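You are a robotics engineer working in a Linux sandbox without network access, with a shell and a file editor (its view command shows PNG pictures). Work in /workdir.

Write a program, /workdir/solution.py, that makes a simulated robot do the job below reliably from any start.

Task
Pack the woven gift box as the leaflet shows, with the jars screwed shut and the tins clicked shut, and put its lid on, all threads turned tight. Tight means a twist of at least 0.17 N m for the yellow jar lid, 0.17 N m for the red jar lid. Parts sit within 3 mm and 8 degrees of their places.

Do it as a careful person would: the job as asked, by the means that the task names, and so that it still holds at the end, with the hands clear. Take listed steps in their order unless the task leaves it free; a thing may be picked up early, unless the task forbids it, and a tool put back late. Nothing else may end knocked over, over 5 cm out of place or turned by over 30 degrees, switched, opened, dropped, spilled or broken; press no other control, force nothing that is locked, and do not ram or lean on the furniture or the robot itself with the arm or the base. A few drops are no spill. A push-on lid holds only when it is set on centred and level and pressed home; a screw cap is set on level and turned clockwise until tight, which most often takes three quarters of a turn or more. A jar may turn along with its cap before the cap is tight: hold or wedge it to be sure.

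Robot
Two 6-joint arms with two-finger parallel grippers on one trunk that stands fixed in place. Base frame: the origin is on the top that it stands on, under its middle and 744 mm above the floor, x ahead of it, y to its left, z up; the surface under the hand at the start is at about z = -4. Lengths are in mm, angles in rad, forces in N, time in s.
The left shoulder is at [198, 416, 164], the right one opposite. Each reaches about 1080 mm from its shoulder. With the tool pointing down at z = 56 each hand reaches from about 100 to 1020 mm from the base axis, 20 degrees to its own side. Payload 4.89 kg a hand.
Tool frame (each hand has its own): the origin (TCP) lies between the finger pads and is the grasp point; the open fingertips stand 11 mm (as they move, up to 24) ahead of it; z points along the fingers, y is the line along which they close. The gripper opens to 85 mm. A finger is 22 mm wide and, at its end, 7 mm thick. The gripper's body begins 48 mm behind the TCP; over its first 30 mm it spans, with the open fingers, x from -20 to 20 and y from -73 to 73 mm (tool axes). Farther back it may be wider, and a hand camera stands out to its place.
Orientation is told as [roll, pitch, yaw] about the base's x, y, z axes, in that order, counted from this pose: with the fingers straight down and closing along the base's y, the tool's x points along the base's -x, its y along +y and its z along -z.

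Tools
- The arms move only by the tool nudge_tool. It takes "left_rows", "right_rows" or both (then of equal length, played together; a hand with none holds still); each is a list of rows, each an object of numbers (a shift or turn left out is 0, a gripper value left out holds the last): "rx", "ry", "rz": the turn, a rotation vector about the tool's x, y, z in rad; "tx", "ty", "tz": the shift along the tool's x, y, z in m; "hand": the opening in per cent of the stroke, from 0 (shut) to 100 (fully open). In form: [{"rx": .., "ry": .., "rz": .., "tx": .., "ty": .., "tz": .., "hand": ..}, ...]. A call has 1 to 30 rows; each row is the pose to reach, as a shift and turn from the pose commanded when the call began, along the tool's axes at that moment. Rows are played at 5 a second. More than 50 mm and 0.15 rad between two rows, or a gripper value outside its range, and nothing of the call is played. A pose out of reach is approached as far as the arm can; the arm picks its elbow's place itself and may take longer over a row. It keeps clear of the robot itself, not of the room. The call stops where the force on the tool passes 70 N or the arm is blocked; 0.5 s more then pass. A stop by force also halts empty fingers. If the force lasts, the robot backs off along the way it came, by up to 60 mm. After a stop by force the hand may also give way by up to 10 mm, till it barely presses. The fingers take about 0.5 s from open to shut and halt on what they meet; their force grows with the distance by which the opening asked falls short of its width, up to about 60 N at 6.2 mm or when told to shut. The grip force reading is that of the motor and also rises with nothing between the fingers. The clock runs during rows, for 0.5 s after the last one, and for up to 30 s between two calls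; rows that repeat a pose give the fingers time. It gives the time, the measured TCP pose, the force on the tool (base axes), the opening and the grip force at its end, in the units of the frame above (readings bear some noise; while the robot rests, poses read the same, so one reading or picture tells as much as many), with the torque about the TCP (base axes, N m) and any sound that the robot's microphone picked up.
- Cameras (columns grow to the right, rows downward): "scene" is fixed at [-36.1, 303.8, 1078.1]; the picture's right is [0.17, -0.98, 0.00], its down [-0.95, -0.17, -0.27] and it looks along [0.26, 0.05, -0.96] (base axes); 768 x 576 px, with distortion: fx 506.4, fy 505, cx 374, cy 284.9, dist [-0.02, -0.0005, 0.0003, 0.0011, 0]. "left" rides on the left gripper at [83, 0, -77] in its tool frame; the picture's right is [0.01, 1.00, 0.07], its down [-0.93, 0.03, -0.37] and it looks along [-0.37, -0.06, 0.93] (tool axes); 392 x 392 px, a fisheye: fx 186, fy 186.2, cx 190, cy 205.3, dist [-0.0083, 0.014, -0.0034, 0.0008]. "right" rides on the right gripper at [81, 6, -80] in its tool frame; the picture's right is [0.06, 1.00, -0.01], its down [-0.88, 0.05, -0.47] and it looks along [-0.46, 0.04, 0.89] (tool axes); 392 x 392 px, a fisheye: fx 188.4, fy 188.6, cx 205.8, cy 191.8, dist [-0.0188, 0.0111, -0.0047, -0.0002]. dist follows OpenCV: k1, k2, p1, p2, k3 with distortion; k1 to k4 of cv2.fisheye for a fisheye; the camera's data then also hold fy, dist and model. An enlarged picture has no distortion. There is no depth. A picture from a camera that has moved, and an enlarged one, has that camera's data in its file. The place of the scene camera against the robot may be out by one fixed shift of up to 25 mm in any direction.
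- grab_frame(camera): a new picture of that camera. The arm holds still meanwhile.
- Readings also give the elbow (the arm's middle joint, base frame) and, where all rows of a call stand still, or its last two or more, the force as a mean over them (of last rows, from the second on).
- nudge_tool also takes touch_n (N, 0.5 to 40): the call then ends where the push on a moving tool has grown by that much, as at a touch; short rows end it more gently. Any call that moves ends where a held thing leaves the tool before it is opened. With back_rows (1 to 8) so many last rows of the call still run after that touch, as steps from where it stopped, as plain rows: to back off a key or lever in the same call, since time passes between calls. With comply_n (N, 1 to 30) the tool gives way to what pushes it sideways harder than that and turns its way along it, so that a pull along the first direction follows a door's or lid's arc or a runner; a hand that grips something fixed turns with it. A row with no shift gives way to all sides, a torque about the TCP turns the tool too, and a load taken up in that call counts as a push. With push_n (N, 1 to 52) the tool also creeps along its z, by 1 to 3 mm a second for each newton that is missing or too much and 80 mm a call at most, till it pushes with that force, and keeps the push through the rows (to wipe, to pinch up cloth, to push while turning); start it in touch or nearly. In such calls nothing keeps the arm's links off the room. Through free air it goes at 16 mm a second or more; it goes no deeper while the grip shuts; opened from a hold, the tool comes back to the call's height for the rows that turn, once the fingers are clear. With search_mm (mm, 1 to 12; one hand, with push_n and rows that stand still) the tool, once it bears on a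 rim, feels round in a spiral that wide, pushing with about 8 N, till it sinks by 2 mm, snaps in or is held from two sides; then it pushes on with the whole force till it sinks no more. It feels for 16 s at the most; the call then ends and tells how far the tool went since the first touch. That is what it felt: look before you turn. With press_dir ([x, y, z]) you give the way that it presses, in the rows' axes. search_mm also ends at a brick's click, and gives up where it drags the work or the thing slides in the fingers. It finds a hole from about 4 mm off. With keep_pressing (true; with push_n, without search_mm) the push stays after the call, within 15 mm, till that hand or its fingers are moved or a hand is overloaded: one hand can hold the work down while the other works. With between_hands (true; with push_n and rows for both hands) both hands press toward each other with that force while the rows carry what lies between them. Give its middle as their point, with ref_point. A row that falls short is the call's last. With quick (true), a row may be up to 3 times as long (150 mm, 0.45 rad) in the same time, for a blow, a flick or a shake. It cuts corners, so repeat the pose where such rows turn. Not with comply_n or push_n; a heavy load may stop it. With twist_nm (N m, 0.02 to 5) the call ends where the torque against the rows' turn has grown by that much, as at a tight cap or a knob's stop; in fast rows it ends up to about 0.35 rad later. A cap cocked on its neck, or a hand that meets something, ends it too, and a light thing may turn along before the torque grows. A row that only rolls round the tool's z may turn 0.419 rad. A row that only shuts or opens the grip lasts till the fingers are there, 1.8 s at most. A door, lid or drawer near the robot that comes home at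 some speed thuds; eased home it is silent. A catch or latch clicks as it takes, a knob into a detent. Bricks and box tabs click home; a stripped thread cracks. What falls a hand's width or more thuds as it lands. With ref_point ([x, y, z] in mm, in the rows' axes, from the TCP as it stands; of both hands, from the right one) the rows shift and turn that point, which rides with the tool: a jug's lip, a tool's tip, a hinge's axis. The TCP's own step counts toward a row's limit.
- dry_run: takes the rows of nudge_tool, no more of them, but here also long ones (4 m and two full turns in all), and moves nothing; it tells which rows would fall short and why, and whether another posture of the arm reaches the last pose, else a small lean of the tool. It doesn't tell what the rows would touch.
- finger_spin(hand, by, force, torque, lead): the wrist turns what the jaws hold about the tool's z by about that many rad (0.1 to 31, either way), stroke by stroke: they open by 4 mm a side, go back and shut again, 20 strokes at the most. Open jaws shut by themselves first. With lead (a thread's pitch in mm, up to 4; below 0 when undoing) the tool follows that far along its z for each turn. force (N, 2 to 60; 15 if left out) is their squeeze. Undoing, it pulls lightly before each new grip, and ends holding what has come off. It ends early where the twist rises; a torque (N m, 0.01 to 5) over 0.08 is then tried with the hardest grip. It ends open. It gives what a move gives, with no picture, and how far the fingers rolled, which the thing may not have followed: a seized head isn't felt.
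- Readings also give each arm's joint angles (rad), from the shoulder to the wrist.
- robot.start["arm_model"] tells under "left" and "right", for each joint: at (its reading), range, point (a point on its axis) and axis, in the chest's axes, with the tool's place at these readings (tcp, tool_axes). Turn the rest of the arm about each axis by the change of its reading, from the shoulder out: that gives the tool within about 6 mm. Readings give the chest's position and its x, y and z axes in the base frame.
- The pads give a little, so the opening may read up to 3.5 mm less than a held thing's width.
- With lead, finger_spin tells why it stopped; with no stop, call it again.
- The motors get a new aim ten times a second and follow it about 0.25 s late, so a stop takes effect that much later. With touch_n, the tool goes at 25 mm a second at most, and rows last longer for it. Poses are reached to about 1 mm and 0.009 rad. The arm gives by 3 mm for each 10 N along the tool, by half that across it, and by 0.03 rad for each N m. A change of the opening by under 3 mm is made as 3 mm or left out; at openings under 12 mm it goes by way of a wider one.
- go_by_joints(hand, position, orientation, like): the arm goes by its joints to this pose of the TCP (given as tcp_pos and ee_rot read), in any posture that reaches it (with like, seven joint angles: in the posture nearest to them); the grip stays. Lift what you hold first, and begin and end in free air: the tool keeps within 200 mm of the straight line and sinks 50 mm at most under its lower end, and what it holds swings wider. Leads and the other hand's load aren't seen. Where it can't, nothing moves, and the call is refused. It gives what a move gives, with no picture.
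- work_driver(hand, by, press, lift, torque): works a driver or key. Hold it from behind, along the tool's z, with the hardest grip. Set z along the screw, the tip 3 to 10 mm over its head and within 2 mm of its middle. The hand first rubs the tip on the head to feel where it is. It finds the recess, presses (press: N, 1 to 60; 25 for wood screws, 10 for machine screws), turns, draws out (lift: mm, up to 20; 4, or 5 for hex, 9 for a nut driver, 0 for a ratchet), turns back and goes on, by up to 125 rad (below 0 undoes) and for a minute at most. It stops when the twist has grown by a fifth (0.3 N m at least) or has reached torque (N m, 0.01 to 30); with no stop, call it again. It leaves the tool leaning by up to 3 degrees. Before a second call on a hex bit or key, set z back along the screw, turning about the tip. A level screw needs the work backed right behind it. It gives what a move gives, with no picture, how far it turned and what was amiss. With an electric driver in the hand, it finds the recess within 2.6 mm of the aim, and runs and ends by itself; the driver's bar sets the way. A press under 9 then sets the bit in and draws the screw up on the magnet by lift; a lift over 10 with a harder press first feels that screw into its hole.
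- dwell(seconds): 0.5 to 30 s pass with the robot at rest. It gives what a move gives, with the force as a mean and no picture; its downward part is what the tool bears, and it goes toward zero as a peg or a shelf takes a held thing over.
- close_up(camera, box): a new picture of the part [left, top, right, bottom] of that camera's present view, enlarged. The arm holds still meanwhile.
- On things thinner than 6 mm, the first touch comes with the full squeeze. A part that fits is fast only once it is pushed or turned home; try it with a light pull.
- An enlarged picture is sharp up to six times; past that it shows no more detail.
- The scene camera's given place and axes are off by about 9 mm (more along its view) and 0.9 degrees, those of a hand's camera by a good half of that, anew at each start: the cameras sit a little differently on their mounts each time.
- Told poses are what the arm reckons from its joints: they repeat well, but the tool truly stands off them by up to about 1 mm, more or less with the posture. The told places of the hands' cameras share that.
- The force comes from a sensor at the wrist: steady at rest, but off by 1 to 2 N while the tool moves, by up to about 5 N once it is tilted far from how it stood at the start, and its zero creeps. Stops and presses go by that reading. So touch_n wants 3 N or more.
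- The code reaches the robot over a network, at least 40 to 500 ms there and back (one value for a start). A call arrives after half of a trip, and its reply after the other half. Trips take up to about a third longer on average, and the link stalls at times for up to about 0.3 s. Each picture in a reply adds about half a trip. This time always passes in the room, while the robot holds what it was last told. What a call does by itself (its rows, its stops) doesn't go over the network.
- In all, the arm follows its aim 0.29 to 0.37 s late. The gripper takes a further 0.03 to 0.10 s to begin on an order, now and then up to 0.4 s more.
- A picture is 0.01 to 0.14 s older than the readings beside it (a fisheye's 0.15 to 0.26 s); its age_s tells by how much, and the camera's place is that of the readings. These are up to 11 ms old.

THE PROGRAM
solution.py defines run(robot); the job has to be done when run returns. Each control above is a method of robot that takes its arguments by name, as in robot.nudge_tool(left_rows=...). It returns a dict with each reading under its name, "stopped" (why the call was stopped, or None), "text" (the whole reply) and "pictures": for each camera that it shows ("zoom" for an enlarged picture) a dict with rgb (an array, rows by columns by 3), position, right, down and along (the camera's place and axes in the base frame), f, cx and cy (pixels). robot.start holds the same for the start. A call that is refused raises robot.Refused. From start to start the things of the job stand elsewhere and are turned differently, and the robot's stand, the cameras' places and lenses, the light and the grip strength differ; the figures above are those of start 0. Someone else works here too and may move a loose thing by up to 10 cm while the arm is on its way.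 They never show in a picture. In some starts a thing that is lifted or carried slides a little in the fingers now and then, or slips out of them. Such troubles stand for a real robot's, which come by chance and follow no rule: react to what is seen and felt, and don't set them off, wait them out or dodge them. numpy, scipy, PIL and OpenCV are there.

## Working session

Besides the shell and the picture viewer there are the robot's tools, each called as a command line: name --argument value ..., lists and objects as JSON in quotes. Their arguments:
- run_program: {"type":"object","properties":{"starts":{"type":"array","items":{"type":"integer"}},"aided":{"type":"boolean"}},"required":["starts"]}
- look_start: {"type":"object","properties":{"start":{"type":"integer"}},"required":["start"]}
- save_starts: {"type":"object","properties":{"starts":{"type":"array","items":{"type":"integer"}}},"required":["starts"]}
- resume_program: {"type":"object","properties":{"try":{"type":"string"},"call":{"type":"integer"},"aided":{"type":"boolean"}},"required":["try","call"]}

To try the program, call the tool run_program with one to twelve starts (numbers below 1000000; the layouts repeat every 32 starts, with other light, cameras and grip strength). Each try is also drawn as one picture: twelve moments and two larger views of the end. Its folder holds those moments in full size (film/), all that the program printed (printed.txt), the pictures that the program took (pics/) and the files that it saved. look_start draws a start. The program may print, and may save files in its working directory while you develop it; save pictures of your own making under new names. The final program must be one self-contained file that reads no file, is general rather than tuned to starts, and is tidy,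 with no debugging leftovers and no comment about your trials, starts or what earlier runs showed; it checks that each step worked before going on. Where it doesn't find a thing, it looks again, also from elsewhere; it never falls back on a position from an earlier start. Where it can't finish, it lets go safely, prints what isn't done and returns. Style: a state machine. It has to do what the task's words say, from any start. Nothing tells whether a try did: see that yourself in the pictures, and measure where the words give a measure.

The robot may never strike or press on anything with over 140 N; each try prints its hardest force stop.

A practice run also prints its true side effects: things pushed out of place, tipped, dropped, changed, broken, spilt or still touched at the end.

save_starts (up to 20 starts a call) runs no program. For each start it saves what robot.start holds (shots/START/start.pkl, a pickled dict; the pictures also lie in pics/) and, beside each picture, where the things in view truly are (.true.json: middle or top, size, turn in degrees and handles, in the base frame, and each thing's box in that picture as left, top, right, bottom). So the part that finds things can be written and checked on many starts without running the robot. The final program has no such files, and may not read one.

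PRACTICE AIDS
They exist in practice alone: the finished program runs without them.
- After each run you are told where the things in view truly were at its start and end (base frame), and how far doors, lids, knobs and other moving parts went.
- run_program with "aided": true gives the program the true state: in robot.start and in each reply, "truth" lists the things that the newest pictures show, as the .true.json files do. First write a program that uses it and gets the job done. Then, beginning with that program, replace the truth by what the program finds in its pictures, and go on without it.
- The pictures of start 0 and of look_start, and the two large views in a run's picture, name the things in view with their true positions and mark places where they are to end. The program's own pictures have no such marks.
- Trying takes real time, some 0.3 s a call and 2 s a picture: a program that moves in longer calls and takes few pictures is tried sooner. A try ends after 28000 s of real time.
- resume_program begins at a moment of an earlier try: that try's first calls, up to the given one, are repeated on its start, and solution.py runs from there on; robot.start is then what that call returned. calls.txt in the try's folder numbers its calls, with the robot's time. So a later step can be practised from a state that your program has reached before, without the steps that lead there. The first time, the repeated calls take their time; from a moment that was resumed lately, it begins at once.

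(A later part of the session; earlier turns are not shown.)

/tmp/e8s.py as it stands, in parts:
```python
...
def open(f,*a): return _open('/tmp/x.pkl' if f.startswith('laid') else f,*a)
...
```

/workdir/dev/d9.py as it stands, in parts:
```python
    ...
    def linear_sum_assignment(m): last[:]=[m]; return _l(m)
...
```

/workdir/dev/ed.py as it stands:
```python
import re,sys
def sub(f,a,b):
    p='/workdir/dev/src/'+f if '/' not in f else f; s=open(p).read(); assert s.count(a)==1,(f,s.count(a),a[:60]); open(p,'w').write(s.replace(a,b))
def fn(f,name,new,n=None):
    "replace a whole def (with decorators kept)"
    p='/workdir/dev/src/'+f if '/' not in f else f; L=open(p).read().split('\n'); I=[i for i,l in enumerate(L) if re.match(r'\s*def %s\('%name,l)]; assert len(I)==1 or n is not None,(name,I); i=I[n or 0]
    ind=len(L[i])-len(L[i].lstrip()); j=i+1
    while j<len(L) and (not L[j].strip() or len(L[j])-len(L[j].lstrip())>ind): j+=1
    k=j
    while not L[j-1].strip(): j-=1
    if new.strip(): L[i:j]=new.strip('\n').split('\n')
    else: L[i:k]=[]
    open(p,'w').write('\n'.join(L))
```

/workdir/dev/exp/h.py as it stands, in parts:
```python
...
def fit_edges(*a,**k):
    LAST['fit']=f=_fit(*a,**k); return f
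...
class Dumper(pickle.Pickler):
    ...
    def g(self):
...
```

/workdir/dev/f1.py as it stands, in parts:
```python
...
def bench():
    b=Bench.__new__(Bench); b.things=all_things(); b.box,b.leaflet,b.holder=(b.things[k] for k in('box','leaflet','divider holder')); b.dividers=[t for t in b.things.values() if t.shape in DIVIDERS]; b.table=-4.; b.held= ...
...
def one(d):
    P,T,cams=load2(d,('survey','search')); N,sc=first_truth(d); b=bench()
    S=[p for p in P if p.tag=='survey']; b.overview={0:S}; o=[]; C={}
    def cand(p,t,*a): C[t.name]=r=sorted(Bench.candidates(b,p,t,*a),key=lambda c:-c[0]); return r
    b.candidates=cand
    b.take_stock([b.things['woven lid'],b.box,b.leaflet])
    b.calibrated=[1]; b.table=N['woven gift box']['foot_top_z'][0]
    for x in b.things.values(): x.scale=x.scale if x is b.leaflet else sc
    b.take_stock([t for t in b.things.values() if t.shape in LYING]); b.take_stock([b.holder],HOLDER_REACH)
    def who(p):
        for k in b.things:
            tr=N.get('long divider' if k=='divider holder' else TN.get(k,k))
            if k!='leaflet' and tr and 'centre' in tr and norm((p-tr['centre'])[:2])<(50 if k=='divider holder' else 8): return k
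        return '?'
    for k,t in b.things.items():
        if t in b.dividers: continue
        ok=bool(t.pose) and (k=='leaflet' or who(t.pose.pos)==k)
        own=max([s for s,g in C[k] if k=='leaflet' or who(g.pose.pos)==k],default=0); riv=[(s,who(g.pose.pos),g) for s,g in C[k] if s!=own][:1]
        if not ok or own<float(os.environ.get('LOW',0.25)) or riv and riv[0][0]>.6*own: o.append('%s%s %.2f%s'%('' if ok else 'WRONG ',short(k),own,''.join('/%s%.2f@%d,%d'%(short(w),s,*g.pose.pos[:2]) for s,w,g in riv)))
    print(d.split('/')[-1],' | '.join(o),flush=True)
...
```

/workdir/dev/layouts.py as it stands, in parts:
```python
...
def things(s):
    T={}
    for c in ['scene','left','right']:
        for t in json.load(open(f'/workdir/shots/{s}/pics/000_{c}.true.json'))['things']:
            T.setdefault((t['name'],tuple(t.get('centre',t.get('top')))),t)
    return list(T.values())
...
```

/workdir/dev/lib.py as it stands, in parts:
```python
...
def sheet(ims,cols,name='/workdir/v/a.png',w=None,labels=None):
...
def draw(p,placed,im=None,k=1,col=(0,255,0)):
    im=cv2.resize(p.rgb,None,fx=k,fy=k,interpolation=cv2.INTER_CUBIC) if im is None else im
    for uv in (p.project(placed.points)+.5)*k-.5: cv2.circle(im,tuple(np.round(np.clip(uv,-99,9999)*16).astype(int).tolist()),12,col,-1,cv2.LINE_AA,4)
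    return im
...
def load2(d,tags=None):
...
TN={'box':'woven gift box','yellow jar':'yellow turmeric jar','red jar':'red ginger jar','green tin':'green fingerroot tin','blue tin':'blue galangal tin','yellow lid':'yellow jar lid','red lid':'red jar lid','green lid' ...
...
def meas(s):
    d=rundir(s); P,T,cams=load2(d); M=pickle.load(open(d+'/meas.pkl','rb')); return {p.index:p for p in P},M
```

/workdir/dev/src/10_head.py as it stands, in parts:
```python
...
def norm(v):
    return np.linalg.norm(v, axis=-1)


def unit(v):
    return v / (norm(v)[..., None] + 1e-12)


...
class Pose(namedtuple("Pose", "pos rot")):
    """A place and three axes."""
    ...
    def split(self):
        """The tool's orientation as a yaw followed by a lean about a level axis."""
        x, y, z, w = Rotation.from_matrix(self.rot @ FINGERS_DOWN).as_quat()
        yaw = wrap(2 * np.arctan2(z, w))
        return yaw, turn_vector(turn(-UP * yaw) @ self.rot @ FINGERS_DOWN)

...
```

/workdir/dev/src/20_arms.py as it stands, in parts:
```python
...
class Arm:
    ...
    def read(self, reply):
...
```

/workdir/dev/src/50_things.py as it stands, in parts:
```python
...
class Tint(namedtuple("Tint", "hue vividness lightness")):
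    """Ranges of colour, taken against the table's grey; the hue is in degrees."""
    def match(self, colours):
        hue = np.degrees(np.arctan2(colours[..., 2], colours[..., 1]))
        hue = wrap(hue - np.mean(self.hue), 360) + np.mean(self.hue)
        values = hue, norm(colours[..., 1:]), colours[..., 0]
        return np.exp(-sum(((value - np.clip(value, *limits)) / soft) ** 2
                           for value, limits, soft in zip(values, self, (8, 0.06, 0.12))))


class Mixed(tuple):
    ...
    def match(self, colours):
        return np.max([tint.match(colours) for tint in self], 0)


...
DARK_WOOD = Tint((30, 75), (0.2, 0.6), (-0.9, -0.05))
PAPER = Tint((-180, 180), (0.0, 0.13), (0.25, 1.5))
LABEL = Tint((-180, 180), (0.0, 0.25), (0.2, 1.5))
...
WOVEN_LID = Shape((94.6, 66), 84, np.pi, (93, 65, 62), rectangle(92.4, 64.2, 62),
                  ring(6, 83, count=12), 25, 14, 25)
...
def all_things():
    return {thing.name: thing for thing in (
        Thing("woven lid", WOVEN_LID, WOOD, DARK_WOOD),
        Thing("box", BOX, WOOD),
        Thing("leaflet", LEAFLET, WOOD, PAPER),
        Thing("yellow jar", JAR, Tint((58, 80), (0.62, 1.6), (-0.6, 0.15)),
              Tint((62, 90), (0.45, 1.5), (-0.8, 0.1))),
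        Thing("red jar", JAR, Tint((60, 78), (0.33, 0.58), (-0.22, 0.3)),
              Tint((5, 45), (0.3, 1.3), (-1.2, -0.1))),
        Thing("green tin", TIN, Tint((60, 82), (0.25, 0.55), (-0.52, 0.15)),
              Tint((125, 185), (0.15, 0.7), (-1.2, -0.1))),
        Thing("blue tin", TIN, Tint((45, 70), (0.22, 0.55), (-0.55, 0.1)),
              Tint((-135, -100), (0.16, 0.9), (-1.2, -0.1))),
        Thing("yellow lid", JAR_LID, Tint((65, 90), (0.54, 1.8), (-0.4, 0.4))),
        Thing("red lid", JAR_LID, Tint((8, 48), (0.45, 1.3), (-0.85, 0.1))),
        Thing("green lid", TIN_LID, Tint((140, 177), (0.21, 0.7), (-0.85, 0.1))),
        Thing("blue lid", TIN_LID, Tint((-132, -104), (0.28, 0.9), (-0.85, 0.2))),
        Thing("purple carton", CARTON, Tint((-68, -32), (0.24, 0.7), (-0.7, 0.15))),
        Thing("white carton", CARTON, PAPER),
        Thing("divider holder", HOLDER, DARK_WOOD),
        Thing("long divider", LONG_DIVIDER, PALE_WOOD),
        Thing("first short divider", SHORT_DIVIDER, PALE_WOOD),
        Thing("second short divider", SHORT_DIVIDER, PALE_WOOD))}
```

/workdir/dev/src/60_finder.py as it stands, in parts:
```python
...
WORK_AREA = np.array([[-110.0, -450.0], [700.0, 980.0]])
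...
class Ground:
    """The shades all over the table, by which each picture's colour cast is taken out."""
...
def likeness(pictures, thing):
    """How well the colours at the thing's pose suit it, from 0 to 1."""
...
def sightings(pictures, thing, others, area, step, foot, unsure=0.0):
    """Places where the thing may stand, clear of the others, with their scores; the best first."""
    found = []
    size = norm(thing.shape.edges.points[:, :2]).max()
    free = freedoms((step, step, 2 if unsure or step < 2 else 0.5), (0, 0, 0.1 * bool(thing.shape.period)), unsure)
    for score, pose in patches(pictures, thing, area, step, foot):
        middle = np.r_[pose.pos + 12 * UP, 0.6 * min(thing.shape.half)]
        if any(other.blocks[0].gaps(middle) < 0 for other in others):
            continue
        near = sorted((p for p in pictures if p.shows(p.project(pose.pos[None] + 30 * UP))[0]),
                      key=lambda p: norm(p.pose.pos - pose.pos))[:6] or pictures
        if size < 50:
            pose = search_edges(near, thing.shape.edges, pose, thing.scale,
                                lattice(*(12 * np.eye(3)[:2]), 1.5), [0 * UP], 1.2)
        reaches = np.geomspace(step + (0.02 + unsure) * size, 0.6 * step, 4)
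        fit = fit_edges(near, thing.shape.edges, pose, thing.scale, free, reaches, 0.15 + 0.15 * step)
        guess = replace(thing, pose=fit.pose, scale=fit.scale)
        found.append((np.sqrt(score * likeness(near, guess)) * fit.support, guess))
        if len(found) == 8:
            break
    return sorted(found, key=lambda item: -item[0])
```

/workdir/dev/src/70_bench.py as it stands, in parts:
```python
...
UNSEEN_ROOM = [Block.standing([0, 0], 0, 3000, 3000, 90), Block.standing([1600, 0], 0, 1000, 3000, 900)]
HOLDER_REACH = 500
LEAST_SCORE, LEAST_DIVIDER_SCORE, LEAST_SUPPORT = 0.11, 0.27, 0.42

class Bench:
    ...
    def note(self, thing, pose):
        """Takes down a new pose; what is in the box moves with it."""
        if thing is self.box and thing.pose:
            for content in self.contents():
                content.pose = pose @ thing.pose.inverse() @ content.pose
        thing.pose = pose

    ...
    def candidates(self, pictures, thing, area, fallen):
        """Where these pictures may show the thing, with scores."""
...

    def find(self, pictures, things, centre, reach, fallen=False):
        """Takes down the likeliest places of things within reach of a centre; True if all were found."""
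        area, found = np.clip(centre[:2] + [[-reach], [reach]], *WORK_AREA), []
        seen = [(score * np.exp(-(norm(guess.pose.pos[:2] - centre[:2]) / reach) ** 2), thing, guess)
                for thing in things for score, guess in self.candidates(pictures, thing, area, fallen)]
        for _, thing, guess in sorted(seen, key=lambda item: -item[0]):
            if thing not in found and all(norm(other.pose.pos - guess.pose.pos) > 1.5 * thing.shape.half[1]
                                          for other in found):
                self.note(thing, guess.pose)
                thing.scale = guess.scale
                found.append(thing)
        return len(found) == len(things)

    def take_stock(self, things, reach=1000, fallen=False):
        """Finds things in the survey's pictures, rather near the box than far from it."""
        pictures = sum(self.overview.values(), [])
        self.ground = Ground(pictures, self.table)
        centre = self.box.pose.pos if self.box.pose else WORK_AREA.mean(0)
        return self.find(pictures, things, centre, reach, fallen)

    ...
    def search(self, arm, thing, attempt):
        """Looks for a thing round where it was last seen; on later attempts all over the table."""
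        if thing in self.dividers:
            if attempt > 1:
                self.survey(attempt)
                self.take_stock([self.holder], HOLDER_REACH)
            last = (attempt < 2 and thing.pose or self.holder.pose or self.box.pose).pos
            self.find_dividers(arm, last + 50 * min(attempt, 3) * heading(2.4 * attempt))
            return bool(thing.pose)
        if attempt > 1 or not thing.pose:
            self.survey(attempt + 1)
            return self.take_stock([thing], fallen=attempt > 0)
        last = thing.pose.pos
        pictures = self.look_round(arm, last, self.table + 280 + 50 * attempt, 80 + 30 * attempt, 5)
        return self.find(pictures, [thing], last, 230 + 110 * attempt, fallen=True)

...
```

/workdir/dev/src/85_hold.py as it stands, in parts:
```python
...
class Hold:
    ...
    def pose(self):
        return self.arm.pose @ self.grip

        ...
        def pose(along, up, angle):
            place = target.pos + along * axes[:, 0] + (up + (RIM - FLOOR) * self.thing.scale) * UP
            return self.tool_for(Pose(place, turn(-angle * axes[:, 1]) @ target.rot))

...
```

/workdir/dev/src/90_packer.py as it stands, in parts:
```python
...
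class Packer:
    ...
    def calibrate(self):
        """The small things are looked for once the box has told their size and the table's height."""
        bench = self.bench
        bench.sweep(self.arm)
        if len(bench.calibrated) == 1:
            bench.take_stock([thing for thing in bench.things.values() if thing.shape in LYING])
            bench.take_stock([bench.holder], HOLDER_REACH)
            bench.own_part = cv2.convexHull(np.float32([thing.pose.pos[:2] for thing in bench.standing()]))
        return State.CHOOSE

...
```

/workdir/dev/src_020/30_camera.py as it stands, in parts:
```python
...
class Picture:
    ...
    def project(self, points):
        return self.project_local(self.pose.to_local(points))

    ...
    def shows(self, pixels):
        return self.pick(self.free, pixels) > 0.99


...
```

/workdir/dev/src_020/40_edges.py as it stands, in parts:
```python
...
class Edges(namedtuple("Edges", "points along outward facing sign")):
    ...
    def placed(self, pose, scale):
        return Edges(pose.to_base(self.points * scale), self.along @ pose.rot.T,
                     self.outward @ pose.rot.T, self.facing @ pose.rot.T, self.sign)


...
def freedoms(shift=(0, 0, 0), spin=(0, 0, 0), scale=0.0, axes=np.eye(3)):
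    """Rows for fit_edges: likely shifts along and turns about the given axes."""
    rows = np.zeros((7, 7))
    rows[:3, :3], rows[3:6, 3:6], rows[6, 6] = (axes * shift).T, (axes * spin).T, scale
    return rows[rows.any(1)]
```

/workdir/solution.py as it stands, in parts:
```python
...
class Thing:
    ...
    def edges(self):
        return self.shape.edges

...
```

```bash
cd /workdir && cat > /tmp/e.py <<'EOF'
exec(open('/workdir/dev/ed.py').read())
fn('70_bench.py','find','''    def find(self, pictures, things, centre, reach, fallen=False):
        """Takes down the likeliest places of things within reach of a centre; True if all were found."""
        area, sites, guesses = np.clip(centre[:2] + [[-reach], [reach]], *WORK_AREA), [], {}
        weights = np.zeros((len(things), 32 * len(things)))
        for row, thing in enumerate(things):
            for score, guess in self.candidates(pictures, thing, area, fallen):
                sites.append(guess.pose.pos[:2])
                cell = row, np.argmax(norm(sites - sites[-1]) < 25)
                weight = np.sqrt(score * np.exp(-(norm(sites[-1] - centre[:2]) / reach) ** 2))
                if weight > weights[cell]:
                    weights[cell], guesses[cell] = weight, guess
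        found = [cell for cell in zip(*linear_sum_assignment(-weights)) if cell in guesses]
        for cell in found:
            self.note(things[cell[0]], guesses[cell].pose)
            things[cell[0]].scale = guesses[cell].scale
        return len(found) == len(things)
''')
sub('70_bench.py','= 0.11, 0.27, 0.42','= 0.09, 0.27, 0.42')
sub('50_things.py','Tint((58, 80), (0.62, 1.6), (-0.6, 0.15))','Tint((56, 82), (0.57, 1.6), (-0.65, 0.15))')
sub('50_things.py','Tint((60, 78), (0.33, 0.58), (-0.22, 0.3))','Tint((58, 81), (0.3, 0.58), (-0.28, 0.3))')
sub('50_things.py','Tint((5, 45), (0.3, 1.3), (-1.2, -0.1))','Tint((5, 48), (0.25, 1.3), (-1.2, -0.1))')
sub('50_things.py','Tint((60, 82), (0.25, 0.55), (-0.52, 0.15))','Tint((58, 85), (0.23, 0.58), (-0.6, 0.15))')
sub('50_things.py','Tint((45, 70), (0.22, 0.55), (-0.55, 0.1))','Tint((42, 73), (0.18, 0.58), (-0.6, 0.15))')
sub('50_things.py','Tint((65, 90), (0.54, 1.8), (-0.4, 0.4))','Tint((65, 93), (0.5, 1.8), (-0.45, 0.4))')
sub('50_things.py','Tint((8, 48), (0.45, 1.3), (-0.85, 0.1))','Tint((8, 50), (0.43, 1.3), (-0.85, 0.1))')
sub('50_things.py','Tint((140, 177), (0.21, 0.7)','Tint((136, 183), (0.21, 0.7)')
sub('50_things.py','PAPER = Tint((-180, 180), (0.0, 0.13), (0.25, 1.5))','PAPER = Tint((-180, 180), (0.0, 0.13), (0.22, 1.5))')
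EOF
python3 /tmp/e.py; time LOW=0.2 python3 dev/f1.py '017_*' '020_*' '024_*' '025_start17' '019_*' | awk 'NF>1'
```

```text
017_start101 wl 0.72/b0.44@327,202
017_start100 wl 0.75/?0.47@285,26
017_start96 yl 0.30/yj0.20@551,819
019_start21 wl 0.89/b0.54@275,21
020_start10 wl 0.79/b0.50@291,62
020_start13 wl 0.89/b0.61@219,130 | bt 0.13
020_start14 gl 0.51/?0.41@-104,-250
024_start18 wl 0.77/b0.56@288,37
024_start22 bt 0.20
025_start17 gl 0.50/?0.40@-65,-396
real	4m28.572s
user	8m34.145s
sys	0m5.475s
```

```bash
cd /workdir && cat dev/src/80_grasps.py; cat dev/sim.py
```

```text
# ---------------------------------------------------------------- choosing how to take and set down

RELEASE_GAP = 4.5
WAIST = 40.0                  # the height at which a leaning hand takes a tall thing
RELAY_COST = 2.0              # of first bringing a thing within easier reach


class Grasp(namedtuple("Grasp", "arm local width depth gap")):
    """A way to take a thing.

    local is the tool's pose against it; the fingers reach over it by depth and open wider by gap.
    """

    def tool(self, pose):
        """The tool's pose that holds the thing in this pose."""
        return pose @ self.local

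    def before(self, pose):
        """The pose from which the fingers go round the thing."""
        return self.tool(pose).ahead(-self.depth - 25)


def by_the_top(arm, thing, leans=(0.0,)):
    """Grasps at a thing's upper end, with their costs."""
    shape = thing.shape
    yaws = shape.turns() + (np.pi / 2 if shape is WOVEN_LID else 0)
    depths = (shape.depth, 0.75 * shape.depth, 6.0)
    for yaw, lean, along, depth in itertools.product(yaws, leans, shape.hold_at, depths):
        corner = 11 * lean        # a leaning finger meets the thing nearer to its lower corner
        z = max(shape.height * thing.scale - depth, 3 + (11 - abs(corner)) * abs(np.sin(lean)))
        local = (Pose.down(z * UP + along * heading(yaw), yaw, lean)
                 @ Pose.upright([-corner, 0, -tip_ahead(thing.width)]))
        yield (0.1 * shape.hold_at.index(along) + 3 * (1 - depth / shape.depth),
               Grasp(arm, local, thing.width, depth, 0))


def by_the_waist(arm, thing, leans):
    """Leaning grasps round a tall thing's body, with their costs."""
    width = 2 * thing.shape.half[0] * thing.scale
    for yaw, lean in itertools.product(thing.shape.turns(), leans):
        local = Pose.down(WAIST * thing.scale * UP, yaw, lean).ahead(9 - tip_ahead(width))
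        yield 0.0, Grasp(arm, local, width, 48, 0)


def next_stance(grasp, thing, pose):
    """How this grasp can set down a thing found in this pose; upside down, only onto its side."""
    if pose.tips < 2:
        return Pose.upright([0, 0, 0])
    hinge = unit(np.cross(UP, grasp.tool(pose).rot[:, 2]))
    return Pose(thing.shape.half[0] * thing.scale * UP, turn(hinge * np.pi / 2) @ pose.rot)


def leaning(arm, thing):
    """Grasps that reach further than upright ones, or that can tip a fallen thing up."""
    shape, tips = thing.shape, thing.pose.tips
    leans = np.outer((0.62, 0.79, 0.95) if tips else (0.25, 0.5, 0.75), (1, -1)).ravel()
    for cost, grasp in (by_the_waist if shape in TALL_SHAPES else by_the_top)(arm, thing, leans):
        if tips == 2:
            grasp = grasp._replace(local=Pose.tipped(shape.height * thing.scale * UP, 0, 2) @ grasp.local)
        first = grasp.tool(thing.pose)
        if first.rot[2, 2] < 0 and abs(first.rot[2, 1]) < 0.6:
            last = grasp.tool(next_stance(grasp, thing, thing.pose))
            balls = placed_balls(hand_balls(grasp.width), *last)
            if (balls[:, 2] > balls[:, 3]).all():
                yield cost + 1.5 * max(first.lean, last.lean) + abs(first.rot[2, 1]), grasp


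def easiest_grasp(bench, thing, options):
    """Of these grasps of one arm, the easiest where the thing is, and its cost."""
    rig, pose, box = bench.rig, thing.pose, bench.box
    own_costs, options = zip(*options)
    arm = options[0].arm
    tools = [grasp.tool(pose) for grasp in options]
    raised = [tool.shifted(100 * UP) for tool in tools]
    outward = (pose.pos - box.pose.pos) / max(norm(pose.pos - box.pose.pos), 300)
    own_costs = [cost - 0.05 * outward @ tool.rot[:, 0]
                 + sum(0.3 + (old.apart(tool) < 30) for old_arm, old in thing.failed if old_arm is arm)
                 for cost, tool in zip(own_costs, tools)]
    slotted = thing.near_place and thing.shape in DIVIDERS
    found = []
    for gap, gap_cost in ((18, 0.0), (10, 0.25), (5, 0.7)):
        how = dict(opening=options[0].width + gap, ignore=[box] + bench.dividers if slotted else [thing])
        costs = (rig.strain(arm, tools, least=-1, **how) + 0.5 * rig.strain(arm, raised, **how)
                 + 0.5 * rig.strain(arm, [grasp.before(pose) for grasp in options], **how))
        found += [(cost + gap_cost, i, gap) for i, cost in enumerate(costs + own_costs)]
    for cost, i, gap in sorted(found)[:80]:
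        if np.isfinite(cost) and rig.can_make_way(arm, [tools[i], raised[i]]):
            return cost, options[i]._replace(gap=gap)
    return np.inf, None


def easiest_turn(bench, grasp, thing, place):
    """Of the poses that put the thing at this place, the easiest for the hand, and its cost."""
    rig, arm = bench.rig, grasp.arm
    options = [place.turned(angle) for angle in thing.shape.turns()]
    tools = [grasp.tool(pose) for pose in options]
    ignore = [thing, thing.host] + (bench.dividers if thing.shape in DIVIDERS else [])
    how = dict(opening=grasp.width + RELEASE_GAP, load=NO_LOAD, ignore=ignore)
    costs = (rig.strain(arm, tools, least=-5, **how)
             + 0.5 * rig.strain(arm, [tool.shifted(90 * UP) for tool in tools], **how)
             + [0.02 * abs(arm.polar(tool)[3] - arm.polar(arm.pose)[3]) for tool in tools])
    return costs.min(), options[costs.argmin()]


def choose_grasp(bench, thing, at_work):
    """How to take the thing, and whether it first has to be stood up or brought nearer."""
    def packing_cost(grasp):
        return (easiest_turn(bench, grasp, thing, thing.place)[0] + (grasp.arm not in bench.calibrated)
                + (2.0 if thing.near_place else 0.2) * (grasp.arm is not at_work))

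    arms, options = bench.rig.arms, [(np.inf, None, False)]
    relay = RELAY_COST + min(packing_cost(next(by_the_top(arm, thing))[1]) for arm in arms)
    if thing.shape in DIVIDERS or thing.near_place:
        relay = np.inf
    for arm in [] if thing.pose.tips else arms:
        cost, grasp = easiest_grasp(bench, thing, by_the_top(arm, thing))
        if grasp:
            options += [(cost + packing_cost(grasp), grasp, False), (cost + relay, grasp, True)]
    if all(cost > relay for cost, _, _ in options):
        for arm in arms:
            cost, grasp = easiest_grasp(bench, thing, leaning(arm, thing))
            options.append((cost + relay, grasp, True))
    _, grasp, aside = min(options, key=lambda option: option[0])
    if not grasp:
        raise Missing(thing, "cannot be taken where it seems to be")
    return grasp, aside


def free_spots(bench, thing):
    """Spots of bare table among the job's things with room for this one; nearest the box first."""
    ground, radius = bench.ground, norm(thing.shape.half) * thing.scale
    room = ndimage.distance_transform_edt(ndimage.median_filter(ground.bare, 3)) * ground.STEP
    spots = ground.points[::3, ::3][room[::3, ::3] > radius + 15] * [1, 1, 0] + bench.table * UP
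    balls = np.c_[spots + 10 * UP, np.full(len(spots), radius + 35)]
    clear = np.all([block.gaps(balls) > 0 for block in bench.obstacles([thing])[1:]], 0)
    clear &= [cv2.pointPolygonTest(bench.own_part, spot[:2], True) > -30 for spot in spots]
    return sorted(spots[clear], key=lambda spot: norm(spot - bench.box.pose.pos))[:150]


def resting_place(bench, grasp, thing, origin):
    """A pose on the table that this grasp can put the thing in, from where it is easily taken."""
    rig, best, stance = bench.rig, (np.inf, None), next_stance(grasp, thing, origin)
    upright = next(by_the_top(bench.calibrated[0], thing))[1]
    how = dict(opening=grasp.width + RELEASE_GAP, load=NO_LOAD, ignore=[thing])
    for spot in free_spots(bench, thing):
        detour = norm(spot - bench.box.pose.pos) / 500
        if detour + 0.2 > best[0]:
            break
        poses = [Pose.upright(spot, yaw) @ stance for yaw in np.arange(12) * np.pi / 6]
        tools = [grasp.tool(pose) for pose in poses]
        costs = (rig.strain(grasp.arm, tools, least=-1, **how)
                 + rig.strain(grasp.arm, [grasp.before(pose).shifted(30 * UP) for pose in poses], **how))
        if stance.tips:           # the hand will have to come from the opposite side
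            costs += detour + np.roll(costs, len(poses) // 2)
        else:
            costs += detour + 0.5 * rig.strain(upright.arm, list(map(upright.tool, poses)), **how).min()
        if costs.min() < best[0] and rig.can_make_way(grasp.arm, [tools[costs.argmin()]]):
            best = (costs.min(), poses[costs.argmin()])
    if best[1] is None:
        raise Setback(f"there is no free spot for the {thing.name}")
    return best[1]


"""kinematic stand-in: python3 dev/sim.py SEEDS [trouble] [exp files]   (seed%32 = layout)"""
import os; os.environ['OMP_NUM_THREADS']=os.environ['OPENBLAS_NUM_THREADS']='1'
exec(open('/workdir/dev/lib.py').read())
import io,contextlib,traceback
from layouts import things as layout
WRIST_GIVE=0.0
class Sim:
    class Refused(Exception): pass
    def __init__(s,seed,trouble):
        global S; S=s; n=seed%32; s.rng=np.random.default_rng(seed); s.trouble=trouble; s.clock=0; s.calls=0; s.notes=[]
        s.start=pickle.load(open(f'/workdir/shots/{n}/start.pkl','rb')); s.start.pop('truth',None)
        s.rig=Rig(s); T=layout(n); N={t['name']:t for t in T}; sc=tscale(T)
        N['first short divider'],N['second short divider']=sh=[t for t in T if t['name']=='short divider']
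        s.W=W=all_things()
        for k,t in W.items():
            if k not in('leaflet','divider holder'): t.pose=tpose(N[k] if k in N else N[TN[k]])
            t.scale=sc
        s.table=W['box'].pose.pos[2]; L=[t for t in T if t['name']=='leaflet' and abs(t['centre'][1]-W['box'].pose.pos[1])<350]
        if L: l=L[0]; k=l['size'][0]/420; p=tpose(l); W['leaflet'].pose=Pose(p.to_base([101*k,-74*k,0]),p.rot); W['leaflet'].scale=k
        else: W['leaflet'].pose=Pose.upright([570,W['box'].pose.pos[1]-40,s.table],-np.pi/2)
        W['divider holder'].pose=min((tpose(t) for t in sh),key=lambda p:norm(p.pos-W['long divider'].pose.pos)).at_height(s.table)
        s.held={a:None for a in s.rig.arms}; s.target=None; s.refuse=s.rng.uniform(-3,17); s.hits={}
        s.bench=NS(leaflet=W['leaflet'],table=s.table,standing=lambda ig:[t for t in W.values() if t not in ig])
        s.rig.obstacles=lambda ig:Bench.obstacles(s.bench,ig)
    def note(s,m): s.notes.append(m); print('   SIM',m)
    def reply(s,**k):
        r=dict(stopped=None,clock=round(s.clock)); s.calls+=1; s.clock+=0.8
        if s.calls>4000: raise RuntimeError('too many calls')
        for a in s.rig.arms:
            for key,v in dict(tcp_pos=a.pose.pos,ee_rot=Rotation.from_matrix(a.pose.rot@FINGERS_DOWN).as_euler('xyz'),grip_width=a.opening,gripper_force=30*bool(s.held[a]),contact_force=a.force,ft_torque=np.zeros(3)).items(): r[a.side+'_'+key]=v
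            r[a.side+'_joint angles']=np.insert(a.joints,2,0)
        return dict(r,**k)
    def grab_frame(s,camera): return {'pictures':s.start['pictures']}
    def close_up(s,camera,box):
        if min(box[2]-box[0],box[3]-box[1])<8: raise s.Refused('box')
        return {'pictures':{'zoom':s.start['pictures'][camera]}}
    def go_by_joints(s,hand,position,orientation,like):
        a=s.rig.arms[hand=='right']; a.aim=a.pose=Pose(np.array(position),Rotation.from_euler('xyz',orientation).as_matrix()@FINGERS_DOWN); a.joints=a.solve(*a.pose); return s.reply()
    def low(s,t):
        if t.shape.period: return t.points(t.shape.corners())[:,2].min()
        return t.points(np.vstack([ring(t.shape.half[0],z).points for z in(0,t.shape.height)]))[:,2].min()
    def inbox(s,t): return (np.abs(s.W['box'].pose.to_local(t.pose.pos)[:2])<[85,55]).all()
    def vessel(s,t): return next((v for v in s.W.values() if v.shape in(JAR,TIN) and norm((v.pose.pos-t.pose.pos)[:2])<4),None) if t.shape in(JAR_LID,TIN_LID) else None
    def support(s,t):
        if s.vessel(t): return s.vessel(t).pose.pos[2]+61*t.scale
        return s.table+t.scale*((LEDGE if t.shape is WOVEN_LID else FLOOR) if s.inbox(t) else 5*(t.shape in DIVIDERS))
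    def scatter(s,t,tips,lo,hi):
        for _ in range(200):
            a=s.rng.uniform(0,7); pos=at_height(t.pose.pos+s.rng.uniform(lo,hi)*heading(a),s.table+t.scale*(0,t.shape.half[0],t.shape.height)[tips])
            g=replace(t,pose=Pose.tipped(pos,s.rng.uniform(0,7) if tips else t.pose.bearing,tips)); balls=placed_balls(t.shape.balls()*t.scale,*g.pose)
            if all(b.gaps(balls).min()>(0 if tips else 12) for b in s.rig.obstacles([t])[1:]) and norm(pos[:2])>130 and all(norm((pos-x.base)[:2])>150 for x in s.rig.arms): t.pose=g.pose; return
    def nudge_tool(s,left_rows=None,right_rows=None,touch_n=None,push_n=None,twist_nm=None):
        a=s.rig.arms[right_rows is not None]; rows=left_rows or right_rows; start=a.aim; last=start; stop=None; heard=None
        P=[Pose(start.to_base([1000*r[k] for k in('tx','ty','tz')]),start.rot@turn([r[k] for k in('rx','ry','rz')])) for r in rows]
        assert 1<=len(rows)<=30
        for p in P:
            if norm(p.pos-last.pos)>50 or norm(turn_vector(last.rot.T@p.rot))>0.15: raise s.Refused('step too long')
            last=p
        gaps=np.minimum(s.rig.each_gap(a,P,ignore=list(s.W.values()))[:,1:3].min(1),s.rig.mutual_gaps(a,P)); g0=min(s.rig.each_gap(a,[a.pose],ignore=list(s.W.values()))[0,1:3].min(),s.rig.mutual_gaps(a,[a.pose])[0]); done=[]
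        for p,r,g in zip(P,rows,gaps):
            if g<min(s.refuse,g0-0.5): a.aim=a.pose; s.note('refused'); break
            a.aim=p; a.pose=p; a.force=np.zeros(3); h=s.held[a]; depth=0
            if 'hand' in r:
                w=r['hand']*.85
                if h and w>a.opening+2:
                    t=h[0]; s.held[a]=h=None; fall=s.low(t)-s.support(t); off=50*norm(t.pose.rot[:,2]-t.pose.at_rest().rot[:,2])
                    if fall>4 or off>6: s.note('DROPPED %s %.0f mm, askew %.2f'%(t.name,fall,off/50))
                    t.pose=t.pose.at_rest(); t.pose=t.pose.shifted((s.support(t)-s.low(t))*UP); v=s.vessel(t)
                    if v: v.shape=SHUT_JAR if v.shape is JAR else SHUT_TIN; t.pose=t.pose.shifted([5000,0,0])
                if not h:
                    if s.target and w<s.target[1]<=a.opening and s.target[0].blocks[-1].gaps(np.c_[p.to_base([[x,0,tip_ahead(w)-2] for x in(-9,0,9)]),np.zeros(3)]).min()<1:
                        s.held[a]=h=[s.target[0],p.inverse()@s.target[0].pose,s.target[0].pose,s.rng.random()<s.trouble]; w=s.target[1]
                    a.opening=w
            if h:
                t=h[0]; t.pose=p@h[1]; depth=s.support(t)-s.low(t)
                if h[3] and t.pose.pos[2]>h[2].pos[2]+15:
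                    s.held[a]=None; t.pose=h[2]; a.opening-=3; stop='the held thing left the tool'
                    if not s.inbox(t) and t.shape.half[0]<30: s.scatter(t,int(s.rng.random()<.7)*(2 if t.shape in CAPS else 1),10,90)
                    s.note('slip %s tips %d'%(t.name,t.pose.tips)); break
            else:
                for v in s.W.values():
                    if v.shape in(SHUT_JAR,SHUT_TIN) and norm((v.pose.pos-p.pos)[:2])<5 and a.opening<v.width-5: depth=v.summit[2]+tip_ahead(a.opening)-p.pos[2]
            if depth>0 or push_n: a.pose=p.shifted(depth*UP); a.force=UP*depth/0.3
            if push_n: a.force=UP*push_n; a.aim=a.pose.ahead(0.4*push_n); heard='snap' if push_n>30 else None
            done.append(a.pose); s.clock+=0.2
            if touch_n and a.force[2]>touch_n: stop='touch'; a.aim=a.pose; a.force=0*UP; break
            if a.force[2]>70: stop='force'; a.aim=a.pose; a.force=0*UP; s.note('FORCE STOP'); break
            if twist_nm and push_n>30 and len(done)>3: stop='the torque grew'; a.aim=a.pose; a.force=0*UP; break
        a.joints=a.solve(*a.pose); assert not np.isnan(a.joints[0])
        if done:
            pos,rot=stacked(done); h=s.held[a]; balls=np.concatenate([placed_balls(hand_balls(a.opening),pos,rot),a.link_balls(a.solve(pos,rot),2)],1)
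            for t in s.W.values():
                if s.target and t is s.target[0] or t.shape in(SHUT_JAR,SHUT_TIN) and norm((t.pose.pos-a.pose.pos)[:2])<5: continue
                g=min(b.gaps(balls).min() for b in t.blocks) if t.shape is not BOX and not (t.shape in DIVIDERS and s.inbox(t)) else 0
                if h and not s.inbox(h[0]) and h[0].shape not in DIVIDERS: g=min(g,2+min(b.gaps(placed_balls(placed_balls(h[0].shape.balls()*t.scale,*h[1]),pos,rot)).min() for b in t.blocks))
                if g<-2.5 and not (s.target and s.vessel(s.target[0]) is t): s.hits[t.name+' at '+(s.target[0].name if s.target else '')]=round(g)
            if (balls[...,2]-balls[...,3]).min()<s.table-2: s.hits['table at '+s.target[0].name]=round((balls[...,2]-balls[...,3]).min()-s.table)
        return s.reply(stopped=stop,heard=heard)
def calibrate(*a): pass
_Ground=Ground
class Ground:
    STEP=8.0
    def __init__(s,pictures,z):
        s.points=grid(WORK_AREA,8.0,z); b=np.concatenate([s.points+8*UP,np.ones_like(s.points[...,:1])*10],-1)
        s.bare=np.all([k.gaps(b)>0 for k in S.rig.obstacles([])[1:]]+[norm((s.points-a.base)[...,:2])>100 for a in S.rig.arms]+[norm(s.points[...,:2])>80,s.points[...,0]>0,np.abs(s.points[...,1]-S.W['box'].pose.pos[1]-100)<450],0)
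    def balance(s,p): return p
def truth_of(thing):
    t=S.W[thing.name]
    if thing.shape.period and thing.pose and not t.pose.tips: return min((t.pose.turned(a) for a in t.shape.turns()),key=thing.pose.apart)
    return t.pose
def candidates(self,pictures,thing,area,*a,**k):
    p=truth_of(thing)
    return [(0.5,replace(thing,pose=p,scale=S.W[thing.name].scale))] if ((p.pos[:2]>area[0])&(p.pos[:2]<area[1])).all() else []
Bench.candidates=candidates
def fit_edges(pictures,edges,pose,scale,*a,**k):
    return Fit(truth_of(P.bench.box),S.W['box'].scale,1,1) if edges is BOX.edges else Fit(pose,scale,1,1)
def measure(self,pictures,thing,doubt=10.0):
    p=truth_of(thing)
    if norm(p.pos-thing.pose.pos)>doubt+4 or p.tips!=thing.pose.tips: raise Missing(thing)
    self.note(thing,p if thing.shape.period or p.tips==1 else thing.pose._replace(pos=p.pos)); thing.refuted.clear()
Bench.measure=measure
Hold.seen_shift=lambda self:np.zeros(3)
def slot_in(self,target): return self.lower(target)
Hold.slot_in=slot_in
_rl=Bench.read_leaflet
def read_leaflet(self,arm):
    try: _rl(self,arm)
    except Setback as e:
        if 'could not be read' not in str(e): raise
    c=[(-1,-1),(1,-1),(-1,1),(1,1)]; S.rng.shuffle(c); return dict(zip(('yellow','red','green','blue','purple','white'),c+[(0,-1),(0,1)]))
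Bench.read_leaflet=read_leaflet
_take=take
def take(bench,grasp,thing):
    t=S.W[thing.name]; S.target=(t,grasp.width)
    if S.rng.random()<S.trouble and not S.inbox(t) and t.shape not in DIVIDERS and not t.pose.tips: S.scatter(t,0,40,100); S.note('moved '+t.name)
    if grasp.local.lean>.1: S.notes.append('lean '+t.name)
    return _take(bench,grasp,thing)
_init=Packer.__init__
def init(self,robot):
    global P; P=self; _init(self,robot)
Packer.__init__=init
for _s in State:
    def w(name,f):
        def g(self):
            if name!='choose': print(name,self.thing and self.thing.name,self.arm.side,self.arm.pose.pos.round(),'aside'*bool(self.aside))
            if name=='put_aside': S.notes.append('aside '+self.thing.name)
            return f(self)
        setattr(Packer,name,g)
    if _s is not State.END: w(_s.name.lower(),getattr(Packer,_s.name.lower()))
def one(seed,trouble):
    o=io.StringIO(); t0=time.time(); r=Sim(seed,trouble)
    with contextlib.redirect_stdout(o):
        try: globals().get('main',run)(r)
        except Exception: print('CRASH: '+traceback.format_exc(limit=-2))
    txt=o.getvalue(); os.makedirs('/tmp/sim',exist_ok=True); open(f'/tmp/sim/{seed}.txt','w').write(txt)
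    sb=Counter(l[:70] for l in txt.split('\n') if l.split(':')[0].isupper() and ':' in l and 'SIM' not in l and 'last seen' not in l and 'slipped' not in l)
    bad='packed and' not in txt or r.hits or sb or any(n[0].isupper() for n in r.notes)
    print(seed,'OK' if 'packed and' in txt else 'FAIL',round(r.clock),'cpu',round(time.time()-t0),*((dict(Counter(r.notes)),r.hits or '',dict(sb) or '',txt[txt.find('CRASH'):] if 'CRASH' in txt else '') if bad or os.environ.get('V') else ()),flush=True,end='\n' if bad or os.environ.get('V') else ' | ')
if __name__=='__main__':
    for f in sys.argv[3:]: exec(open(f).read())
    from multiprocessing import Pool
    with Pool(2,maxtasksperchild=1) as pool: pool.starmap(one,[(s,float(sys.argv[2])) for s in eval(sys.argv[1])],1)
```

```bash
cd /workdir && cat > /tmp/a.py <<'EOF'
exec(open('/workdir/dev/lib.py').read())
from layouts import things as layout
ims=[]
for d,xy in(('020_start14',(-104,-250)),('025_start17',(-65,-396))):
    S,T,c=load2('/workdir/runs/'+d,('survey',)); pt=np.array([[*xy,8.]]); n=0
    for p in sorted(S,key=lambda p:norm(p.pose.pos-pt[0])):
        uv=p.project(pt)
        if p.shows(uv)[0] and unit(p.pose.pos-pt[0])[2]>.5:
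            im=p.rgb.copy(); cv2.circle(im,tuple(uv[0].astype(int).tolist()),16,(255,0,0),1); ims.append(im); n+=1
    print(d,n)
sheet(ims[:6],3,w=330)
A=[]
for n in range(32):
    T=layout(n); N={t['name']:t for t in T}; b=np.array(N['woven gift box']['centre'])
    A+=[(*N[v]['centre'][:2],*(N[v]['centre']-b)[:2]) for v in TN.values() if v in N]
A=np.array(A); print(A.min(0),A.max(0),np.sort(norm(A[:,2:]))[-8:]); print(A[A[:,0]<60])
EOF
python3 /tmp/a.py
```

```text
020_start14 1
025_start17 1
[ -41. -314. -300. -402.] [590. 870. 344. 486.] [445.78 450.16 466.31 492.67 494.01 494.45 496.48 507.88]
[[  48.  111. -238.   80.]
 [  10.  272. -280.  204.]
 [  59. -155. -249. -233.]
 [  46.  155. -280.   65.]
 [ -41.  315. -300.  247.]]
```

View /workdir/v/a.png

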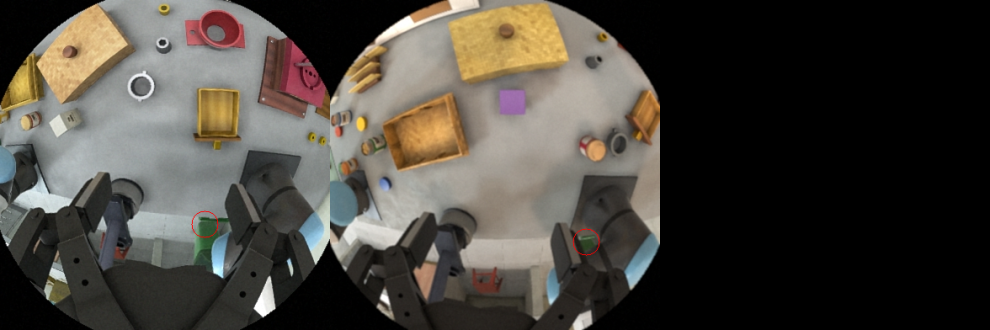

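```bash
cd /workdir && cat > /tmp/e.py <<'EOF'
exec(open('/workdir/dev/ed.py').read())
sub('60_finder.py',"found.append((np.sqrt(score * likeness(near, guess)) * fit.support, guess))","found.append((np.sqrt(score * likeness(near, guess)) * fit.support * min(len(near) / 2, 1), guess))")
fn('70_bench.py','take_stock','''    def take_stock(self, things, fallen=False):
        """Finds things in the survey's pictures, rather near the box than far from it."""
        pictures = sum(self.overview.values(), [])
        self.ground = Ground(pictures, self.table)
        centre, reach = (self.box.pose.pos, 650) if self.box.pose else (WORK_AREA.mean(0), 1000)
        return self.find(pictures, things, centre, reach, fallen)
''')
sub('70_bench.py','self.take_stock([self.holder], HOLDER_REACH)','self.take_stock([self.holder])')
sub('70_bench.py','HOLDER_REACH = 500\n','')
sub('90_packer.py','bench.take_stock([bench.holder], HOLDER_REACH)','bench.take_stock([bench.holder])')
sub('/workdir/dev/f1.py',',HOLDER_REACH','')
EOF
python3 /tmp/e.py; time python3 dev/sim.py 'range(32)' 0
```

```text
0 OK 994 cpu 15 {'lean red jar': 1, 'aside red jar': 1, 'refused': 1, 'lean blue tin': 1, 'aside blue tin': 1}  {'GRASP: the fingers met something at the blue tin': 1} 
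1 OK 966 cpu 16 | 2 OK 895 cpu 15 | 3 OK 894 cpu 14 | 4 OK 964 cpu 15 | 5 OK 1022 cpu 16 | 6 OK 899 cpu 14 | 7 OK 972 cpu 17 | 9 OK 1061 cpu 18 | 8 OK 1068 cpu 23 | 10 OK 974 cpu 17 {'lean yellow jar': 1, 'aside yellow jar': 1, 'refused': 1}  {'GRASP: the left arm fell short of [260. 791. 330.] (the rows fell shor': 1} 
11 OK 938 cpu 16 | 13 OK 1081 cpu 20 | 12 OK 1177 cpu 21 | 14 OK 950 cpu 15 | 15 OK 975 cpu 15 | 16 OK 952 cpu 18 | 17 OK 1040 cpu 19 | 18 OK 925 cpu 16 | 19 OK 930 cpu 16 | 20 OK 944 cpu 17 | 21 OK 947 cpu 16 | 23 OK 938 cpu 15 | 22 OK 1051 cpu 18 | 24 OK 967 cpu 17 | 25 OK 1036 cpu 18 | 26 OK 967 cpu 18 | 27 OK 1095 cpu 22 {'refused': 1, 'lean green lid': 1, 'aside green lid': 1, 'lean blue lid': 1, 'aside blue lid': 1}  {'GRASP: the left arm fell short of [214. 309. 105.] (the rows fell shor': 1} 
28 OK 896 cpu 15 | 29 OK 979 cpu 17 | 30 OK 1008 cpu 17 | 31 OK 1011 cpu 19 | 
real	4m37.511s
user	8m54.980s
sys	0m3.312s
```

```bash
cd /workdir && grep -hE "^   m[0-9]+ " runs/020_*/log.txt runs/019_*/log.txt runs/022_*/log.txt runs/023_start11/log.txt runs/024_start[35]/log.txt | python3 -c "
import sys,re,collections,numpy as np
D=collections.defaultdict(list)
for l in sys.stdin:
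    m=re.match(r'\s+m\d+ (.*?) \[.*sup ([\d.]+) ([\d.]+) (?:err \[(.*?)\])?',l)
    if m and m[4]:
        e=np.array(m[4].split(),float); D[m[1].split()[-1] if 'woven' not in m[1] else 'woven'].append((float(m[2]),float(m[3]),np.hypot(*e[:2]),e[2]))
for k,v in D.items():
    v=np.array(v); g=v[v[:,2]<3]; b=v[v[:,2]>=3]
    print(k,len(g),'sup',np.percentile(g[:,0],[0,2,10,50]).round(2),'weak',np.percentile(g[:,1],[0,2,10,50]).round(2),'err',np.percentile(g[:,2],[50,90,100]).round(1),'z',np.percentile(g[:,3],[0,5,50,95,100]).round(1),'BAD',b[:,:3].round(2).tolist()[:12])
"
```

```text
divider 136 sup [0.64 0.74 0.82 0.98] weak [0.49 0.59 0.76 0.97] err [0.7 1.7 2.6] z [-3.  -2.4  0.4  1.4  1.9] BAD [[0.49, 0.51, 84.37], [0.49, 0.49, 84.38], [0.49, 0.51, 83.72], [0.46, 0.43, 83.67], [0.49, 0.51, 83.4], [0.52, 0.51, 83.29], [0.59, 0.6, 78.92], [0.57, 0.56, 78.98], [0.59, 0.6, 78.36], [0.55, 0.46, 76.81], [0.62, 0.63, 79.75], [0.58, 0.54, 79.75]]
box 322 sup [0.63 0.86 0.95 0.99] weak [0.22 0.73 0.9  0.98] err [0.8 1.3 2. ] z [-0.9 -0.7  0.5  1.4  2.1] BAD []
jar 257 sup [0.51 0.63 0.73 0.91] weak [0.43 0.56 0.63 0.86] err [0.7 1.3 1.8] z [-4.  -1.4  0.   1.3  6. ] BAD [[0.0, 0.67, 13.93], [0.0, 0.67, 13.58], [0.1, 0.14, 61.29], [0.2, 0.24, 22.38], [0.65, 0.63, 6.88], [0.63, 0.63, 5.64], [0.47, 0.49, 7.9], [0.67, 0.65, 6.62], [0.43, 0.03, 88.21]]
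tin 176 sup [0.45 0.54 0.66 0.82] weak [0.43 0.48 0.63 0.79] err [0.7 1.3 1.9] z [-2.1 -1.2  0.   0.9  1.5] BAD [[0.4, 0.01, 88.04], [0.08, 0.1, 47.32], [0.03, 0.05, 71.32]]
lid 100 sup [0.49 0.67 0.94 0.98] weak [0.51 0.63 0.89 0.98] err [0.7 1.4 2. ] z [-10.8  -0.5   0.4   1.4   4.6] BAD [[0.43, 0.03, 75.53], [0.08, 0.12, 42.35], [0.45, 0.05, 68.57]]
carton 50 sup [0.82 0.82 0.93 0.98] weak [0.65 0.75 0.86 0.98] err [0.8 1.  1.3] z [-1.5 -1.4 -0.   0.7  1.4] BAD []
woven 20 sup [0.46 0.47 0.51 0.66] weak [0.38 0.38 0.44 0.53] err [0.5 1.  1.2] z [-0.6 -0.5  0.1  1.1  1.8] BAD []
```

```bash
cd /workdir && grep -E "^   m[0-9]+ woven" runs/020_*/log.txt runs/019_*/log.txt runs/02[234]_*/log.txt | sed -E 's/runs.//; s/.log.txt: +/ /; s/woven lid.*sup//' | cut -c1-70 | paste - - ; cat > /tmp/a.py <<'EOF'
exec(open('/workdir/dev/lib.py').read())
ims=[]
for d in('020_start4','020_start10','020_start11'):
    P,M=meas('/workdir/runs/'+d); W=[m for m in M if m['name']=='woven lid' and m['kind']=='measure']
    for m,j in((W[1],1),(W[-1],0)):
        pics=[P[i] for i in m['pics']]; f=fit_edges(pics,WOVEN_LID.edges,Pose(*m['prior']),m['scale'],freedoms((2,2,.3),(0,0,.03)),(1.0,.7,.6))
        ims.append(draw(pics[j],WOVEN_LID.edges.placed(f.pose,f.scale),col=(0,0,255)))
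sheet(ims,3)
EOF
python3 /tmp/a.py
```

```text
020_start10 m113  0.58 0.59 err [0.4 0.3 0.9] 	020_start10 m114  0.46 0.38 err [0.3 0.2 0.4] 
020_start10 m118  0.79 0.61 err [1.0 0.7 1.8] 	020_start11 m109  0.99 0.99 err [ 0.5 -0.2 -0.2] 
020_start11 m110  0.59 0.55 err [ 0.2 -0.4 -0.6] 	020_start11 m114  0.64 0.51 err [ 0.2 -0.4  0.1] 
020_start14 m105  0.67 0.68 err [ 0.1  0.2 -0.3] 	020_start14 m106  0.71 0.51 err [-0.2  0.5  0.0] 
020_start14 m110  0.79 0.59 err [0.5 0.3 0.1] 	020_start4 m98  0.99 0.99 err [-0.4  0.3  0.6] 
020_start4 m99  0.56 0.51 err [-0.1 -0.1 -0.5] 	020_start4 m103  0.73 0.54 err [0.2 0.3 0.1] 
020_start8 m105  0.67 0.68 err [-0.5  0.5  0.4] 	020_start8 m106  0.51 0.45 err [-0.8  0.8 -0.2] 
020_start8 m108  0.64 0.65 err [-0.3  0.2  0.4] 	020_start8 m109  0.60 0.52 err [-0.5  0.4  0.2] 
020_start8 m113  0.72 0.46 err [-0.1  0.0  0.7] 	019_start1 m115  0.49 0.51 err [-0.7  0.7 -0.0] 
019_start1 m116  0.51 0.38 err [-0.8  0.3 -0.1] 	019_start1 m120  0.74 0.51 err [ 0.5 -0.8  1.1] 
```

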